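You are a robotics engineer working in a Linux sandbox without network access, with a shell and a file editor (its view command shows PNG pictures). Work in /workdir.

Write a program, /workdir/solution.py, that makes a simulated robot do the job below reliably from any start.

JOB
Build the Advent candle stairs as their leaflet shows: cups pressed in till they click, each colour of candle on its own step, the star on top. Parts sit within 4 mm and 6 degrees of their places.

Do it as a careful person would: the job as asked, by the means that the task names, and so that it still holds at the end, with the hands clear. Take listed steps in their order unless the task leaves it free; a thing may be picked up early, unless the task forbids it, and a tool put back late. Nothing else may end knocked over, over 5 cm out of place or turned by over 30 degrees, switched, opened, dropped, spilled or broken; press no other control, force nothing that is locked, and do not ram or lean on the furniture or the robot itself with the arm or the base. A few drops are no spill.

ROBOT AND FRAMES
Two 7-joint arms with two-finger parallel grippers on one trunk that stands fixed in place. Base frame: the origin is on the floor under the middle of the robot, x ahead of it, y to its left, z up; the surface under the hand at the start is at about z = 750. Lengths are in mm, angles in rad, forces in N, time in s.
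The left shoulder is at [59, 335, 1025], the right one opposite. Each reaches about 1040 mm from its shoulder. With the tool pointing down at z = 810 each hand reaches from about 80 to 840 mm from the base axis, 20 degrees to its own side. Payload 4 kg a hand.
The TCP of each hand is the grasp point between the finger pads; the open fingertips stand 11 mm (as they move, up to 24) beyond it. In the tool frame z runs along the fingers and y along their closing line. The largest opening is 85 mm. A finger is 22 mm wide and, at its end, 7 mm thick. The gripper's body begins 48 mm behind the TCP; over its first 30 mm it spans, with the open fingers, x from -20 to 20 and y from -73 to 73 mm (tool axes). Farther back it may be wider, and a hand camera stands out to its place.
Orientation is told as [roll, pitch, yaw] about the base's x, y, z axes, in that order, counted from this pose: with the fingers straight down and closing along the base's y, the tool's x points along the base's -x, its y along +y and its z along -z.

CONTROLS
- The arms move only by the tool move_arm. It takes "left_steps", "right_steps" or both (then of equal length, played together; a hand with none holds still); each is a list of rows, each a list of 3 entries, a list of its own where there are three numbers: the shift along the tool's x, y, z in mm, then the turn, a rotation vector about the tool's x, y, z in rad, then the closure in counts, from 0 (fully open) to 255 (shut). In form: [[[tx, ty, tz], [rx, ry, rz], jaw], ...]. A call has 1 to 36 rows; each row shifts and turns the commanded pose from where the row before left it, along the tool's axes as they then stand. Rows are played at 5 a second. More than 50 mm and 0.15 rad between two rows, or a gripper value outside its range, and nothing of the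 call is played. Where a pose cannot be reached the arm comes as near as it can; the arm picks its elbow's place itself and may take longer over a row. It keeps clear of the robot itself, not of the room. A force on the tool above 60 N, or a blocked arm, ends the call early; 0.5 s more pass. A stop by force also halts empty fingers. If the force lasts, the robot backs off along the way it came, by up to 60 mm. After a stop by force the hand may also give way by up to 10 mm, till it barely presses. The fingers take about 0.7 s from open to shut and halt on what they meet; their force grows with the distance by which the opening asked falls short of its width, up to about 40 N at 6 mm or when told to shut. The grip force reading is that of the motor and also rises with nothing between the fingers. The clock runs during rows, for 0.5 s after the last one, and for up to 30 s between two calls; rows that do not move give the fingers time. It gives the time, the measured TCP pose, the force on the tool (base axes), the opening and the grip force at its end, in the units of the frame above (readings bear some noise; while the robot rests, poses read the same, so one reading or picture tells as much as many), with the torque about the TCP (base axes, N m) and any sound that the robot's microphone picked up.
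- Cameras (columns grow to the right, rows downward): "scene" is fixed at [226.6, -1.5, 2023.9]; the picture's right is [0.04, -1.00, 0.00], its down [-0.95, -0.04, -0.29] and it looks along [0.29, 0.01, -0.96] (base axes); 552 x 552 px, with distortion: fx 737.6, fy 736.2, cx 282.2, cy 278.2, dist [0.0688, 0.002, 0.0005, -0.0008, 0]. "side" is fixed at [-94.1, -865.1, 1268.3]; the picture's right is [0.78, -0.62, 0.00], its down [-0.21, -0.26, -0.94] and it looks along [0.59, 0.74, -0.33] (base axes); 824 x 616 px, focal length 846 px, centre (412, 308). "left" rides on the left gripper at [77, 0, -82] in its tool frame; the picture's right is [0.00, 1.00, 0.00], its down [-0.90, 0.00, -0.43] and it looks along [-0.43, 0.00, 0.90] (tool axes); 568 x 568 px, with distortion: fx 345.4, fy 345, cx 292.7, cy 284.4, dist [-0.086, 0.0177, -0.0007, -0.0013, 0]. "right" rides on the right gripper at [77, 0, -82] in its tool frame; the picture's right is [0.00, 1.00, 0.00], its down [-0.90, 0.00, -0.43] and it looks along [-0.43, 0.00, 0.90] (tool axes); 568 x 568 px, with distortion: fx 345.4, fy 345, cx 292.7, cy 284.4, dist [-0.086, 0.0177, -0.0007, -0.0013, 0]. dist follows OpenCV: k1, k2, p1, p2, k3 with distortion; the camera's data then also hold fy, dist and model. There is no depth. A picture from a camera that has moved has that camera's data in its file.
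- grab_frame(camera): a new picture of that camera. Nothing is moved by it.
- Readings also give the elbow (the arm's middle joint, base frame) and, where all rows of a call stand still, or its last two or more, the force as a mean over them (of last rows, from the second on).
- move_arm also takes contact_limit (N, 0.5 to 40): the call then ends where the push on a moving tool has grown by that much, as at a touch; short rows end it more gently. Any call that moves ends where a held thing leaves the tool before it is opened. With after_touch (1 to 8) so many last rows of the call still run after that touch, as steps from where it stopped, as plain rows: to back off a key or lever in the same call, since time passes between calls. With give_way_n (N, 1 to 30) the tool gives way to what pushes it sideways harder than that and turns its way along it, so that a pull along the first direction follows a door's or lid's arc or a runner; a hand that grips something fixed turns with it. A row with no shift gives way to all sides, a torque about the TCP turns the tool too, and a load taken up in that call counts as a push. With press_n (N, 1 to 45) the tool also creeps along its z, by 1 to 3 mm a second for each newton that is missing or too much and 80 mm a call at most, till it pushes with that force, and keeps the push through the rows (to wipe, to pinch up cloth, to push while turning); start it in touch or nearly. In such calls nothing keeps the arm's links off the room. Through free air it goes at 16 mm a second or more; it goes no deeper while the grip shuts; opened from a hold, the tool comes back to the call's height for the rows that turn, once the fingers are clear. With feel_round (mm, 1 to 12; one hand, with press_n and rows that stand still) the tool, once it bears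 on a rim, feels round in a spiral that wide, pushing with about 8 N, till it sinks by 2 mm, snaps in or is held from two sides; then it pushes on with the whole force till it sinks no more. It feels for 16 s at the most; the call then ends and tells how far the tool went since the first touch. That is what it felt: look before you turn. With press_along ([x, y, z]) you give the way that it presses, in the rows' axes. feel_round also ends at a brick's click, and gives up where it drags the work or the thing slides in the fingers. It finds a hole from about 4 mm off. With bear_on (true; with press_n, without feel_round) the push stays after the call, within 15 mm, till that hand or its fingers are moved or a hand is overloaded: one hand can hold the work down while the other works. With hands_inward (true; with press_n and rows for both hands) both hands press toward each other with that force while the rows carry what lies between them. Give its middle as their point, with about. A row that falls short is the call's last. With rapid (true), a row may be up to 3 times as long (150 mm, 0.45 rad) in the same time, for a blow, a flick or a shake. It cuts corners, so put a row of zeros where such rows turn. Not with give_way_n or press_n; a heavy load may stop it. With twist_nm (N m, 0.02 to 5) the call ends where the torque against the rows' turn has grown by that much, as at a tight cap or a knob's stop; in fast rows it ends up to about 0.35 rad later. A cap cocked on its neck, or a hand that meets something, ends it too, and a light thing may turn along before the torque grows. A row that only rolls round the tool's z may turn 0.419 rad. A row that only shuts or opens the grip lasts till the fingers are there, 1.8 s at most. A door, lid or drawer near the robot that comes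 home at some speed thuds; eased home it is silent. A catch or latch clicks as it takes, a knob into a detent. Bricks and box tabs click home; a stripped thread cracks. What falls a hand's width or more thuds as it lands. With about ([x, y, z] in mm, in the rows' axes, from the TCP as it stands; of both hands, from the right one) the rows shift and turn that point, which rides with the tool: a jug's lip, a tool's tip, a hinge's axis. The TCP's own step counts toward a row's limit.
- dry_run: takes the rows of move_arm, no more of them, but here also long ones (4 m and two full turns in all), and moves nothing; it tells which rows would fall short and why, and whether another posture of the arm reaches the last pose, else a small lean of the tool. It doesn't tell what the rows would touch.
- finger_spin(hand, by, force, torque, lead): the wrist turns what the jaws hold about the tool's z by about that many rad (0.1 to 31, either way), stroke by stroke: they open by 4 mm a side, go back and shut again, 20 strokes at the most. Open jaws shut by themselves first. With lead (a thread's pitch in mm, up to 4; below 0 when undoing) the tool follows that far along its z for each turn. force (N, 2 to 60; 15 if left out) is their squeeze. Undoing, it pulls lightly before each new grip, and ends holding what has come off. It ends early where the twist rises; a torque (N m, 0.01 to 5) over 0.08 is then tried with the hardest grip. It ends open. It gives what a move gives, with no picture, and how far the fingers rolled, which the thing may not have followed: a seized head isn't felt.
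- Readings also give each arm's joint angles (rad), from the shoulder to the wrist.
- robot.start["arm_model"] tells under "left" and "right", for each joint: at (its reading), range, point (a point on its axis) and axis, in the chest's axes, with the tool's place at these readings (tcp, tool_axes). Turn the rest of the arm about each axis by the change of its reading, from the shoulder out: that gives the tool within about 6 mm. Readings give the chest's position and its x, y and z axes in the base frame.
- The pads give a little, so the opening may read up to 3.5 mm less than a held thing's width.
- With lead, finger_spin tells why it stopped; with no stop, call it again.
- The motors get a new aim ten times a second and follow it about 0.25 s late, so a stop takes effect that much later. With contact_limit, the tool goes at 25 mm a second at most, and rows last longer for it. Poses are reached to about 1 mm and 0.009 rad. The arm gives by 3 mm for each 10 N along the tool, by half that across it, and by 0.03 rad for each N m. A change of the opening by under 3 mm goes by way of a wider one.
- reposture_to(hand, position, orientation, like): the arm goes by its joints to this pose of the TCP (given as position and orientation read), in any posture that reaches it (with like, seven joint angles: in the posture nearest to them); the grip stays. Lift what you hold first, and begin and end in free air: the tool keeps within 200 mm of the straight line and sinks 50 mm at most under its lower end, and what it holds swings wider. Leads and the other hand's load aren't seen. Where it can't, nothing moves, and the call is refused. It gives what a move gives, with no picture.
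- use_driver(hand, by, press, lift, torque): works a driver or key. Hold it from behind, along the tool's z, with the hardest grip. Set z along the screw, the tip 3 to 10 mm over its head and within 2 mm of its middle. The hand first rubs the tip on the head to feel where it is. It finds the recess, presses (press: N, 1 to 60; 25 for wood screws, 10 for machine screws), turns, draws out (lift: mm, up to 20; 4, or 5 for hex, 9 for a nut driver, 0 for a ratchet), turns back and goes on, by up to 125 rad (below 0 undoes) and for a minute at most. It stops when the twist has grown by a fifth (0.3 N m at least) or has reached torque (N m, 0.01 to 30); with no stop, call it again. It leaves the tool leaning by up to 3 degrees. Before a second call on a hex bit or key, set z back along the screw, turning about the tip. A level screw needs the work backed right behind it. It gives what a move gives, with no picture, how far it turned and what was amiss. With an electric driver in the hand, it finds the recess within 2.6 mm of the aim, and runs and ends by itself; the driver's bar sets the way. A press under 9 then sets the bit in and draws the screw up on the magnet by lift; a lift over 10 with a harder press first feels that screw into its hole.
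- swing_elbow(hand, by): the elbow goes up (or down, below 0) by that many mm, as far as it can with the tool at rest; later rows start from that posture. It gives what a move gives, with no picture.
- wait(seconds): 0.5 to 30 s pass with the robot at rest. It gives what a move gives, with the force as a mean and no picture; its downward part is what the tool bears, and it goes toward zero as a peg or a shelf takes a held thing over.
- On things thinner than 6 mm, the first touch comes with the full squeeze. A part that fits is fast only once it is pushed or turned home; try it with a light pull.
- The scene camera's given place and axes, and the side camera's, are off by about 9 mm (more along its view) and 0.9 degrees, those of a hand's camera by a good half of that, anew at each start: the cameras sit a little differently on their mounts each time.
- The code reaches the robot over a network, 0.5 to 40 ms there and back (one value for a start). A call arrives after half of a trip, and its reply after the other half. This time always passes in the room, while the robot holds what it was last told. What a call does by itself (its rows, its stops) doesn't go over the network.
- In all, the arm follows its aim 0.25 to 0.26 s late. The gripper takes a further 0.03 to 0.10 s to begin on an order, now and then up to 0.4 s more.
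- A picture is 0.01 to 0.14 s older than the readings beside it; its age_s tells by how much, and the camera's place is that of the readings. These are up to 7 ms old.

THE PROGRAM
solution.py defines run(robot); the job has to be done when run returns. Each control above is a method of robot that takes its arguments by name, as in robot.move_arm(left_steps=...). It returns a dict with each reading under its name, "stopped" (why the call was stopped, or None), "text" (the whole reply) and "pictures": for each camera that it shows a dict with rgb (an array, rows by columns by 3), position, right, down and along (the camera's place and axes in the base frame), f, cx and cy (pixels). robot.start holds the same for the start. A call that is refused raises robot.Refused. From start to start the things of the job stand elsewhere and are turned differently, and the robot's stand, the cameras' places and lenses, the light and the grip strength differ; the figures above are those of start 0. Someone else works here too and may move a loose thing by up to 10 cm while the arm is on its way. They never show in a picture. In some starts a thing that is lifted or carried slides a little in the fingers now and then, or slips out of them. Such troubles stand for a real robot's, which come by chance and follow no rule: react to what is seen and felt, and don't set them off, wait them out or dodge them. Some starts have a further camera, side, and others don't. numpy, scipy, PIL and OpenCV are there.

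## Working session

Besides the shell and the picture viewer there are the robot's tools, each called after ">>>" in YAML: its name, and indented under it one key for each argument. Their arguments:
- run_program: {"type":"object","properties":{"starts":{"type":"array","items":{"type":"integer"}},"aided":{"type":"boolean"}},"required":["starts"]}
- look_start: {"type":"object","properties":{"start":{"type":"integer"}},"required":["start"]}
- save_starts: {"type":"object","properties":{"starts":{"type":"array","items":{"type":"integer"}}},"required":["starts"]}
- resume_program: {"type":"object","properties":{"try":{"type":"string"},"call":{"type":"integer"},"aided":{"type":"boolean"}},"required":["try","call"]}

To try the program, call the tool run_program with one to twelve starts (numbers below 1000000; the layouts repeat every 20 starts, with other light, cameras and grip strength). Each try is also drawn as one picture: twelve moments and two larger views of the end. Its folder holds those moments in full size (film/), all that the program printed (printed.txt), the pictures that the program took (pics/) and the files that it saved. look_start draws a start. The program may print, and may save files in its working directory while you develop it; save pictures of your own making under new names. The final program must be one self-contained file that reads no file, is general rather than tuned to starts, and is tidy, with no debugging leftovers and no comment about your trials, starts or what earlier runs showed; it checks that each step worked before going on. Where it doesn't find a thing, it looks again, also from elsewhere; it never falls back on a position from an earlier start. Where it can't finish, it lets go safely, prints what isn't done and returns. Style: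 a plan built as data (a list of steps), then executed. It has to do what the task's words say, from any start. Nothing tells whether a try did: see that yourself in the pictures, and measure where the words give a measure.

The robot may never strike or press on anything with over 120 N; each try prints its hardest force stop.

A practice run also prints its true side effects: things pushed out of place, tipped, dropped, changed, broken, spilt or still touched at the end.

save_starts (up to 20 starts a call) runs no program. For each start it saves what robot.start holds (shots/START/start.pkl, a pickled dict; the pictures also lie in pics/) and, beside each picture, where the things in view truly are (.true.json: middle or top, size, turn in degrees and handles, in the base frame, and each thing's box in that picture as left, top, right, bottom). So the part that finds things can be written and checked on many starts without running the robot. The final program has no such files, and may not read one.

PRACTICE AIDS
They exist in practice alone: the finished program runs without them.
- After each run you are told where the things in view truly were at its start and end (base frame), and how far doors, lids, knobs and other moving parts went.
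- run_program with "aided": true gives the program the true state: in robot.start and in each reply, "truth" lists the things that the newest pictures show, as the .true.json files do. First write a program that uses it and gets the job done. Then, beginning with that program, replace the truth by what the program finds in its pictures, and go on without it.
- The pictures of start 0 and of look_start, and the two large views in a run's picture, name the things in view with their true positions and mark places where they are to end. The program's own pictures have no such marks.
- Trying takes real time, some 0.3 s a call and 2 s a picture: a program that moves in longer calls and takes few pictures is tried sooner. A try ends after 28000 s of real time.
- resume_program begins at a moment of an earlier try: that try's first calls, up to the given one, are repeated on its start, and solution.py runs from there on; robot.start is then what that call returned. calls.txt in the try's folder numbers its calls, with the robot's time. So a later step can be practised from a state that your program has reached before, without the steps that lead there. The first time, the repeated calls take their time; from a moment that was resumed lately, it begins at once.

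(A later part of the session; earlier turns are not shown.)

```bash
cd /workdir; cat my/build.sh my/dev.py my/drop.py my/which.py my/ed.py my/off.py my/t2.py my/lg.sh my/show.py my/resume.py my/mkres.py; ls runs
```

```text
#!/bin/bash
cd /workdir
if [ "$1" = final ]; then cat src/*.py > solution.py; else cat src/*.py my/dev.py ${@:2} > solution.py; fi
python3 -m py_compile solution.py && wc -l solution.py


# ======== development hooks (not part of the final program)
import pickle as _pk, time as _tm, traceback as _tb, sys as _sys
np.set_printoptions(precision=2, suppress=True, linewidth=200)
_LOG = open("log.txt", "w"); _SHOTS = []; _J = {}
def _log(*a):
    print(f"[{_J['job'].hands[0].readings['t']:6.1f}]", *a, file=_LOG, flush=True)
def _wrap(cls, name, before=None, after=None):
    f = getattr(cls, name)
    def g(self, *a, **k):
        if before: before(self, *a, **k)
        t = _tm.process_time()
        r = f(self, *a, **k)
        if after: after(self, r, _tm.process_time() - t, *a, **k)
        return r
    setattr(cls, name, g)
_NAME = {"cup": "candle cup", "candle": "advent candle", "star": "wooden star", "holder": "stepped holder"}
def _truth(thing):
    T = [t for t in _J.get("truth") or [] if t["name"] == _NAME.get(thing.kind, thing.kind)]
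    if not T: return ""
    t = min(T, key=lambda t: np.linalg.norm(np.array(t["centre"]) - thing.middle))
    return f"err {thing.middle - t['centre']} tilt {np.degrees(thing.tilt):.1f}/{t['tilt']}"
class _Robot:
    def __init__(s, r): s.r = r; s.start = r.start; s.Refused = r.Refused
    def __getattr__(s, n):
        def call(**k):
            r = getattr(s.r, n)(**k)
            if r.get("truth"): _J["truth"] = r["truth"]
            extra = [l[:150] for l in r["text"].split("\n") if not l.startswith(("left_", "right_", "chest", "t:", "left joint", "right joint")) and "as much as was asked" not in l]
            if n == "grab_frame":
                rd = _J["job"].hands[0].readings
                f = _sys._getframe(2); tag = f.f_code.co_name
                if tag == "g": tag = _sys._getframe(3).f_code.co_name
                _SHOTS.append((tag, k["camera"], r, {a: b for a, b in rd.items() if a not in ("pictures", "truth", "text", "arm_model")}))
            elif n == "dry_run":
                if "every row is in reach" not in r["text"]: _log("  dry:", r["text"][:230].replace("\n", " | "))
            elif extra: _log("  ", n, extra)
            return r
        return call
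def _feel(h, r, dt, goal, force, stride):
    _log(f"   feel {force} stop={r} left {goal[:3,3]-h.pose[:3,3]} F{h.readings[h.name+'_wrist_force']} w{h.opening}", f"bottom {h.held[0].pose[:3,3]}" if h.load else "")
_wrap(Hand, "feel", after=_feel)
_wrap(Hand, "settle", after=lambda h, r, dt, goal, point=(0,0,0): _log("   settle", apply(goal, point) - apply(h.pose, point)))
_wrap(Hand, "work_fingers", after=lambda h, r, dt, o: _log("   fingers", o, h.opening, h.readings[h.name + "_finger_force"]))
def _lastview(j, hand):
    return [_J["view"]]
_wrap(Hand, "look", after=lambda h, r, dt: _J.__setitem__("view", r))
def _again0(j, hand, part): _J["p0"] = part.pose.copy()
_wrap(Job, "see_again", _again0, lambda j, r, dt, hand, part: _log(f"  again #{len(_SHOTS)-1} {part.kind} d{(part.pose-_J['p0'])[:3,3]} ev {evidence(part,[_J['view']],j.scene.known(part)):.2f}", _truth(part), f"cpu {dt:.1f}"))
def _load0(j, hand, s, a=True): _J["l0"] = hand.load.pose.copy(); _J["f0"] = s and j.scene.seat(s)
def _load1(j, r, dt, hand, s, a=True):
    f = s and j.scene.fixtures[s.fixture]
    _log(f"  load #{len(_SHOTS)-1} d{(hand.load.pose-_J['l0'])[:3,3]} r{np.degrees(turn_vector(hand.load.pose[:3,:3]@_J['l0'][:3,:3].T))} sup {support(hand.held[0],[_J['view']]):.2f}", _truth(hand.held[0]),
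         f"| seat d{(j.scene.seat(s)-_J['f0'])[:3,3]} sup {support(f,[_J['view']],j.scene.known(f)+hand.held):.2f}" if s else "", f"cpu {dt:.1f}")
_wrap(Job, "see_load", _load0, _load1)
_wrap(Job, "measure_load", lambda j,h: _load0(j,h,None), lambda j,r,dt,h: _log(f"MEASURE #{len(_SHOTS)-1} d{(h.load.pose-_J['l0'])[:3,3]} r{np.degrees(turn_vector(h.load.pose[:3,:3]@_J['l0'][:3,:3].T))} sup {support(h.held[0],[_J['view']],[Thing('g',h.pose,shape=gripper_in_view(round(h.opening,1)))]):.2f}", _truth(h.held[0]), f"cpu {dt:.1f}"))
def _plan1(j, r, dt, parts, socket):
    p, t = r
    if not t: return _log(f"PLAN none for {p.colour or p.kind} at {p.middle} cpu {dt:.1f}")
    a = t.stance @ inverse(t.hold); b = t.goal.pose @ inverse(t.hold)
    _log(f"PLAN {p.colour or p.kind} at {p.middle} tilt {np.degrees(p.tilt):.0f} -> {t.goal.socket[:3] if t.goal.socket else t.goal.pose[:3,3]} {t.hand.name} cost {t.cost:.1f} w{t.grip.width}/{t.grip.opening} h{t.grip.height:.0f} lean {np.degrees(t.grip.lean):.0f} yaw {lean_and_yaw(a)[1]:.2f}->{lean_and_yaw(b)[1]:.2f} cpu {dt:.1f}")
_wrap(Job, "plan_transfer", after=_plan1)
_wrap(Job, "plan_placing", after=lambda j, g, dt, *a: _log("PLACING", g.socket[:3] if g.socket else g.pose[:3, 3], f"cpu {dt:.1f}"))
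def _read1(s, r, dt, views, held):
    _log(f"READ {len(views)} views to #{len(_SHOTS)-1} cpu {dt:.1f} leaflets {len(s.leaflets)}", {k: (f.pose[:2, 3].round().tolist(), round(float(support(f, views, s.known(f))), 2)) for k, f in s.fixtures.items()})
    _log("    ", "; ".join(f"{p.colour or p.kind} {p.seat[:3:2] if p.seat else p.middle.round()} t{np.degrees(p.tilt):.0f} {(evidence if p.seat else likelihood)(p, views, s.known(p)):.2f}" for p in s.parts))
_wrap(Scene, "read", after=_read1)
_wrap(Job, "calibrate_cameras", after=lambda j, r, dt, v: _log("CAL", [h.mount[:3, 3] for h in j.hands], f"cpu {dt:.1f}"))
_wrap(Job, "shove", after=lambda j, r, dt, p: _log(f"PLAN shoved cpu {dt:.1f}"))
def _cap(j, step):
    j.count = getattr(j, 'count', []) + [step]
    if j.count.count(step) > 6: raise RuntimeError('too many surveys')
_wrap(Job, "survey", _cap)
_wrap(Job, "__init__", lambda j, r: _J.__setitem__("job", j))
_print = print
def print(*a, **k):
    _print(*a, **k)
    if "file" not in k: _log("PRINT", *a)
_run = run
def run(robot):
    try:
        _run(_Robot(robot))
    except Exception:
        _log(_tb.format_exc()); _print(_tb.format_exc()[-200:])
    finally:
        j = _J["job"]; _log("END")
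        for s in _SHOTS: s[2].pop("text", None)
        _pk.dump(_SHOTS, open("shots.pkl", "wb"))
        _pk.dump({h.name: (h.mount, h.table_chroma) for h in j.hands}, open("cal.pkl", "wb"))

# ======== development: let go of some parts on their way, to practise recovery
DROPS = set()
def _choose(j, r):
    rng = np.random.default_rng(int(abs(r.start["left_position"][0] * 977 + r.start["right_position"][1] * 13)) + SEED)
    DROPS.update(PLAN[i] for i in [*rng.choice(4, NCUP, replace=False), *4 + rng.choice(4, NCANDLE, replace=False), *[8] * int(rng.random() < PSTAR)])
_wrap(Job, "__init__", _choose)
_wrap(Job, "advance", lambda j, step: _J.__setitem__("step", step))
_travel = Job.travel
def _dropping(j, hand, goal, opening=None):
    load = hand.load
    if load and _J.get("step") in DROPS:
        DROPS.remove(_J["step"])
        rng = np.random.default_rng(int(abs(hand.pose[0, 3] * 1000)))
        path = route(j.scene, hand, hand.pose, goal, body(hand.opening, load))
        n = 1 if rng.random() < 0.4 else int(rng.integers(1, len(path) + 1))
        hand.move(path[:n], 22)
        _log(f"DROP {load.colour or load.kind} at {hand.held[0].middle} step {n}/{len(path)}")
        hand.load = None; hand.work_fingers(hand.grip.width + 6); hand.load = load; hand.work_fingers(0)
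    return _travel(j, hand, goal, opening)
Job.travel = _dropping
SEED, NCUP, NCANDLE, PSTAR = 1, 3, 1, 0.6
def edit(path, *pairs):
    p='/workdir/'+path; s=open(p).read()
    for old,new in pairs:
        if isinstance(old,tuple):
            a=s.index(old[0]); b=s.index(old[1],a) if old[1] else len(s); s=s[:a]+new+s[b:]
        else:
            assert s.count(old)==1,(s.count(old),old); s=s.replace(old,new)
    open(p,'w').write(s)
import sys,pickle,json,glob,time,os
import numpy as np
np.set_printoptions(precision=2,suppress=True,linewidth=170)
for f in sorted(glob.glob('/workdir/src/*.py')): exec(compile(open(f).read(),f,'exec'))
DOWN_=np.diag([-1.,1.,-1.])
class FH:
    def __init__(s,n): s.name=n; s.mount=np.eye(4)
def load(run,hands=None):
    hands=hands or {n:FH(n) for n in('left','right')}
    out=[]
    for tag,cam,r,L in pickle.load(open(f'/workdir/runs/{run}/shots.pkl','rb')):
        if cam not in hands: continue
        h=hands[cam]; h.pose=pose(L[cam+'_position'],Rotation.from_euler('xyz',L[cam+'_orientation']).as_matrix()@DOWN_); h.opening=L[cam+'_gripper_width']
        v=View(r['pictures'][cam],h); v.tag=tag; v.truth=r.get('truth'); v.raw=r['pictures'][cam]['rgb']; out.append(v)
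    return hands,out
KIND={'stepped holder':('holder',0),'cup block':('cup block',0),'candle block':('candle block',90),'star block':('star block',90),'candle cup':('cup',0),'advent candle':('candle',0),'wooden star':('star',0)}
def true_things(T):
    out=[]
    for t in T:
        if t['name'] in KIND and t['tilt']<5:
            k,o=KIND[t['name']]; out.append(Thing(k,upright(*t['centre'][:2],np.radians(t['yaw']+o),t['centre'][2]-t['size'][2]/2)))
    return out
def start_truth(s):
    T=[]
    for c in('scene','left','right','side'):
        for t in json.load(open(f'/workdir/shots/{s%20}/pics/000_{c}.true.json'))['things']:
            if not any(u['name']==t['name'] and u['centre']==t['centre'] for u in T): T.append(t)
    return T
def draw(v,things,scale=1,crop=None,grip=False,gamma=.7):
    im=cv2.resize((255*(np.clip(v.rgb,0,255)/255.)**gamma).astype(np.uint8),None,fx=scale,fy=scale,interpolation=cv2.INTER_CUBIC)
    for t in things:
        _,px,_=v.contour(t,[o for o in things if o is not t])
        for p in px: cv2.circle(im,tuple(np.round(((p+.5)*scale-.5)*8).astype(int)),6,(255,0,255),-1,cv2.LINE_AA,3)
    if grip:
        for s in v.gripper.shape.solids:
            cv2.polylines(im,[cv2.convexHull(((v.pixels(apply(v.tool,s))+.5)*scale).astype(np.int32))],True,(0,255,255),1)
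    if crop is not None:
        x0,y0,x1,y1=[int(c*scale) for c in crop]; P=int(400*scale); im=cv2.copyMakeBorder(im,P,P,P,P,0)[y0+P:y1+P,x0+P:x1+P].copy()
    return im
def around(v,t,half): 
    c=v.pixels(t.middle).round(); return (c[0]-half,c[1]-half,c[0]+half,c[1]+half)
def sheet(ims,cols,out='/workdir/my/t.png'):
    h=max(i.shape[0] for i in ims);w=max(i.shape[1] for i in ims)
    ims=[cv2.copyMakeBorder(i,0,h-i.shape[0],0,w-i.shape[1],0) for i in ims]
    while len(ims)%cols: ims.append(np.zeros_like(ims[0]))
    cv2.imwrite(out,np.vstack([np.hstack(ims[i:i+cols]) for i in range(0,len(ims),cols)])[...,::-1])
def label(im,s): cv2.putText(im,s,(3,13),0,.45,(255,255,0),1); return im
def bundle(hands,views,things,others=(),reaches=(14,10,6,4,3,2,2),dz=False):
    names=list(hands)
    def unpack(x):
        mounts={n:hands[n].mount@pose(x[6*i:6*i+3],turn(x[6*i+3:6*i+6])) for i,n in enumerate(names)}
        o=6*len(names)
        return mounts,[t.at(nudged(t.pose,[x[o+3*i],x[o+3*i+1],0,0,0,x[o+3*i+2]])) for i,t in enumerate(things)]
    def arrange(x):
        m,ts=unpack(x)
        return [(v,v.given@m[v.hand.name],t,[u for u in ts if u is not t]+list(others)) for v in views for t in ts]
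    x=fit_edges(arrange,[4,4,4,.01,.01,.01]*len(names)+[3,3,.03]*len(things),reaches)
    m,ts=unpack(x)
    for n in names: hands[n].mount=m[n]
    return ts
def setchroma(V):
    for v in V:
        if getattr(v.hand,'table_chroma',None) is None: v.hand.table_chroma=v.table_chroma()
PAL=np.array([(0,80,0),(255,255,255),(150,90,40),(255,220,0),(255,0,0),(0,255,120),(60,60,255)],np.uint8)

def loadc(run):
    hands={n:FH(n) for n in('left','right')}
    for n,(m,c) in pickle.load(open(f'/workdir/runs/{run}/cal.pkl','rb')).items(): hands[n].mount=m; hands[n].table_chroma=c
    return load(run,hands)
exec(open('/workdir/my/off.py').read())
def setup(run,a,b,clicked=4):
    hands,V=loadc(run); st=pickle.load(open(f"shots/{int(run.split('start')[1])%20}/start.pkl",'rb'))
    H=[Hand(None,n,st) for n in('left','right')]; sc=Scene(); sc.clicked={holder_socket('cup',i) for i in range(clicked)}
    sc.fixtures={t.kind:t for v in V[a:b+1] for t in true_things(v.truth) if t.kind=='holder'}
    sc.read(V[a:b+1],[]); return H,V,sc
def show(t):
    a=t.stance@inverse(t.hold); print('  ',t.hand.name,round(t.cost,1),t.grip.width,t.grip.opening,round(t.grip.height),'lean',round(np.degrees(t.grip.lean)),t.goal.socket[:3] if t.goal.socket else (t.goal.pose[:3,3],np.degrees(angle(t.goal.pose[:3,2],UP)).round()))
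def plans(H,sc,part,sock):
    P=Planner(sc,H,part); t0=time.time()
    for goals in P.goal_lists([sock,*sc.free_sockets(part.kind)]):
        T=P.transfers(goals,12)
        for t in T[:2]: show(t)
        if T: break
    else:
        for s in P.shoves()[:4]: print('   shove',s.hand.name,round(s.cost,1),s.start[:3,3],s.way,s.on_top)
    print('   cpu',round(time.time()-t0))
#!/bin/bash
for r in "$@"; do echo "== $r"; grep -h "DROP\|PRINT\|PLAN\|PLACING\|MEASURE\|left the tool\|^.........     " /workdir/runs/$r/log.txt | sed -E "s/(cup|red|green|blue|yellow|star) \('[a-z ]+', [0-9]\) t[0-3] 0\.[5-9][0-9];? ?//g; s/ cpu [0-9.]+//; s/\('holder', '[a-z]+', ([0-9])\)/H\1/; s/([0-9])\.[0-9]*([] ])/\1\2/g; s/  +/ /g; s/\[ /[/g; s/ yaw .*//; s/PRINT [a-z ]*[0-9]: /! /; s/move_arm.*left the tool.*/SLIP/" | grep -v "finished =\|~~~\|^^^" | grep -v "tilt [0-2] -> H\|\] $\|has slipped\|^\[[0-9][0-9]\] cup" | cut -c1-150; done
exec(open('/workdir/my/off.py').read())
# usage: run:x,y,z:half:first:last:n   the n nearest views among first..last that show the point
ims=[]
for spec in sys.argv[1:]:
    run,xyz,half,a,b,n=spec.split(':'); hands,V=loadc(run); c=np.array([float(q) for q in xyz.split(',')]); half=int(half)
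    idx=sorted([i for i in range(int(a),min(len(V),int(b)+1)) if V[i].shows(c)],key=lambda i:np.linalg.norm(V[i].camera[:3,3]-c))[:int(n)]
    for i in idx:
        v=V[i]; p=v.pixels(c).round(); h=int(half*345/np.linalg.norm(v.camera[:3,3]-c))
        ims.append(label(cv2.resize(draw(v,[],1,(p[0]-h,p[1]-h,p[0]+h,p[1]+h)),(380,380),interpolation=cv2.INTER_CUBIC),f'{run} {i}'))
sheet(ims,min(4,len(ims)))

# ======== development: resume with the calibration of an earlier try
_init = Job.__init__
def _resumed(j, robot):
    st = dict(_pk.loads(bytes.fromhex(_ARM))); st.update(robot.start); robot.start = st
    _init(j, robot)
    for h in j.hands:
        h.mount, h.table_chroma = map(np.array, _CAL[h.name])
    j.calibrated = True
    j.scene.clicked = {holder_socket("cup", i) for i in range(_CLICKED)}
Job.__init__ = _resumed
import sys,pickle
run,n,drops=sys.argv[1],int(sys.argv[2]),sys.argv[3:]
st=pickle.load(open(f"/workdir/shots/{int(run.split('start')[1])%20}/start.pkl",'rb'))
cal={k:(m.tolist(),c.tolist()) for k,(m,c) in pickle.load(open(f'/workdir/runs/{run}/cal.pkl','rb')).items()}
open('/workdir/my/which.py','w').write(f"DROPS={set(drops) or '()'}\n_CLICKED={n}\n_CAL={cal}\n_ARM='{pickle.dumps({'arm_model':st['arm_model']}).hex()}'\n")
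002_start0
003_start0
004_start1
004_start2
004_start3
004_start4
004_start5
004_start6
005_start20
006_start20
007_start31
007_start32
007_start33
007_start38
008_start27
008_start29
009_start29
010_start40
010_start41
010_start42
010_start43
010_start44
010_start45
010_start46
010_start48
010_start50
010_start54
011_start47
011_start49
011_start55
011_start56
011_start57
011_start59
011_start60
011_start61
011_start62
011_start70
012_start63
012_start64
012_start65
012_start66
012_start68
012_start71
012_start72
012_start73
012_start74
012_start78
```

```bash
cd /workdir; my/lg.sh 012_start63 012_start68 012_start71 012_start73 | cut -c1-140
```

```text
== 012_start63
[135] DROP cup at [350 150 901] step 2/4
[172] cup [568 73 768] t0 0.62; cup [583 -66 768] t0 0.60; cup [349 150 790] t0 0.57; cup [465 -261 768] t0 0.57
[265] DROP cup at [569 72 900 ] step 1/5
[305] cup [564 33 768] t107 0.63; cup [583 -67 768] t0 0.57; cup [465 -261 768] t0 0.55
[443] PLAN none for cup at [564 32 767]
[494] PLAN shoved
[529] cup [571 26 768] t107 0.57
[529] PLAN cup at [571 26 767] tilt 107 -> [588 -90 773] left cost 41 w38/54 h15 lean 142
[578] DROP cup at [568 22 901 ] step 1/3
[613] cup [610 202 766] t47 0.55
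[613] PLAN cup at [609 201 766] tilt 47 -> H3 left cost 11 w26/44 h29 lean -22
[776] DROP green at [314 264 965 ] step 1/4
[931] DROP star at [401 -135 983] step 1/9
[969] star [353 -300 756] t90 0.60
[969] PLAN star at [353 -300 756 ] tilt 90 -> H4 right cost 29 w35/48 h32 lean 53
[1023] MEASURE #101 d[-0 0 -0] r[-0 -0 -0] sup 0 err [0 -0 0] tilt 53.4/53
[1050] ! the star is not where it was seen
[1086] star [638 16 756] t90 0.59
[1086] PLAN star at [638 16 756 ] tilt 90 -> H4 right cost 29 w35/48 h32 lean -60
[1135] MEASURE #114 d[0 0 0] r[-0 -0 0 ] sup 0 err [-0 -0 0] tilt 60.4/61
[1158] ! the star is not where it was seen
[1199] star [515 -7 828] t90 0.62
[1199] PLAN star at [514 -7 828 ] tilt 90 -> H4 right cost 37 w12/30 h68 lean 75
[1224] ! the star is not where it was seen
[1354] PLAN star at [514 -6 828 ] tilt 90 -> H4 right cost 38 w12/30 h68 lean -75
[1394] ! the star is not where it was seen
[1543] PLAN star at [514 -6 828] tilt 90 -> H4 right cost 39 w12/30 h68 lean 75
[1571] ! the star is not where it was seen
[1762] PLAN star at [514 -6 828] tilt 90 -> H4 right cost 39 w12/30 h68 lean -75
[1799] ! the star is not where it was seen
 ^^^^^^^^^^^^^^^^^^^^^^^^^^^^^^^^^^^^^^
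== 012_start68
[189] DROP cup at [383 246 901 ] step 1/4
[224] cup [447 215 768] t0 0.62; cup [376 246 766] t47 0.60; cup [490 81 768] t0 0.59
[224] PLAN cup at [376 245 766] tilt 47 -> H1 right cost 12 w26/44 h28 lean -15
[328] DROP cup at [447 214 901 ] step 1/4
[373] cup [490 81 768] t0 0.61; cup [413 212 768] t107 0.56
[373] PLAN cup at [412 211 767] tilt 107 -> [408 265 753] left cost 34 w26/44 h28 lean -90
[414] ! the hand met something on its way to the cup
[448] cup [490 81 768] t0 0.59; cup [413 212 768] t107 0.57
[448] PLAN cup at [412 211 767] tilt 107 -> [408 265 753] left cost 35 w26/44 h28 lean -90
[489] ! the hand met something on its way to the cup
[524] cup [413 212 768] t107 0.61; cup [490 81 768] t0 0.58
[524] PLAN cup at [412 211 767] tilt 107 -> [398 242 753] right cost 37 w26/44 h28 lean -90
[565] ! the hand met something on its way to the cup
[604] cup [490 81 768] t0 0.58; cup [413 212 768] t107 0.56
[604] PLAN cup at [412 211 767] tilt 107 -> ('cup block', 'cup', 3) right cost 44 w26/34 h29 lean 82
[645] ! the hand met something on its way to the cup
[678] cup [490 81 768] t0 0.59; cup [415 208 768] t107 0.58
[744] PLAN none for cup at [414 208 767]
[786] PLAN shoved
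[819] cup [404 221 768] t107 0.56
[819] PLAN cup at [404 221 767] tilt 107 -> H3 right cost 25 w26/44 h31 lean -60
[863] DROP cup at [583 40 919] step 6/7
[1001] PLAN cup at [453 29 768] tilt 28 -> H3 left cost 17 w26/44 h27 lean 7
[1048] MEASURE #101 d[0 -0 1] r[0 0 0 ] sup 0 err [0 0 0] tilt 7.3/7
[1205] DROP blue at [654 217 977] step 2/5
[1241] cup ('holder', 3) t0 0.44; blue [655 218 800] t0 0.59
[1337] MEASURE #136 d[-1 0 1] r[-0 -0 -0] sup 0 err [-0 -0 -0] tilt 7.0/7
[1398] cup ('holder', 3) t0 0.47; 
[1398] PRINT The candle stairs are built.
== 012_start71
[130] DROP cup at [563 -220 898 ] step 1/3
[169] cup [433 -18 768] t0 0.59; cup [300 11 768] t0 0.59; cup [555 -220 768] t0 0.58
[230] cup [300 11 768] t0 0.62; cup [555 -220 768] t0 0.60; cup [433 -18 768] t0 0.57
[373] DROP cup at [553 -63 900 ] step 3/3
[413] cup [300 11 768] t0 0.58; cup [362 104 766] t47 0.50
[474] cup [300 11 768] t0 0.59; cup [362 104 766] t47 0.50
[635] ! the cup met something above the holder
[668] cup ('holder', 0) t0 0.41; cup [361 104 766] t47 0.50
[729] cup ('holder', 0) t0 0.49; cup [361 104 766] t47 0.48
[843] PLACING H1
[868] ! the cup met something above the holder
[903] cup ('holder', 0) t0 0.45; cup [362 104 766] t47 0.48
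[964] cup [362 104 766] t47 0.48
[1069] PLACING H1
[1091] ! the cup met something above the holder
[1130] cup ('holder', 0) t0 0.43; cup [362 104 766] t47 0.50
[1190] cup ('holder', 0) t0 0.49; cup [362 104 766] t47 0.49
[1290] PLACING H1
[1305] ! the cup met something above the holder
[1339] cup ('holder', 0) t0 0.41; cup [361 104 766] t47 0.50
[1388] cup ('holder', 0) t0 0.49; cup [361 104 766] t47 0.49
[1484] PLACING H1
[1513] ! the cup met something above the holder
[1546] cup ('holder', 0) t0 0.46; cup [362 104 766] t47 0.49
[1607] cup [362 104 766] t47 0.48
[1702] PLACING H1
[1722] ! the cup met something above the holder
 ^^^^^^^^^^^^^^^^^^^^^^^^^^^^^^^^^^^^^^
== 012_start73
[127] DROP cup at [651 -77 901 ] step 1/4
[163] cup [491 -327 768] t0 0.63; cup [342 -49 766] t47 0.62; cup [655 -268 768] t0 0.62; cup [637 -78 766] t47 0.62
[163] PLAN cup at [636 -78 766] tilt 47 -> H0 right cost 11 w26/44 h28 lean -15
[230] PLAN cup at [341 -49 766] tilt 47 -> H1 right cost 10 w26/44 h28 lean 15
[257] DROP cup at [340 -49 899] step 1/6
[301] cup [332 -46 766] t47 0.63; cup [491 -327 768] t0 0.62; cup [655 -268 768] t0 0.60
[301] PLAN cup at [332 -46 766] tilt 47 -> H1 left cost 9 w26/44 h28 lean 15
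[434] SLIP
[473] cup [505 -320 766] t47 0.60
[473] PLAN cup at [504 -320 766] tilt 47 -> H3 right cost 11 w26/44 h29 lean 22
[700] DROP blue at [548 156 977] step 2/5
[846] PLAN blue at [545 122 774] tilt 62 -> H3 left cost 26 w20/36 h40 lean -68
[875] ! the candle is not where it was seen
[914] cup ('holder', 0) t0 0.48; 
[1022] PLAN blue at [542 114 779] tilt 63 -> H3 left cost 29 w20/36 h40 lean -68
[1079] ! the holder is no longer there
[1090] ! it found no way there; nothing moved
[1091] ! it found no way there; nothing moved
[1092] ! it found no way there; nothing moved
[1092] ! it found no way there; nothing moved
 ^^^^^^^^^^^^^^^^^^^^^^^^^^^^^^^^^^^^^^
```

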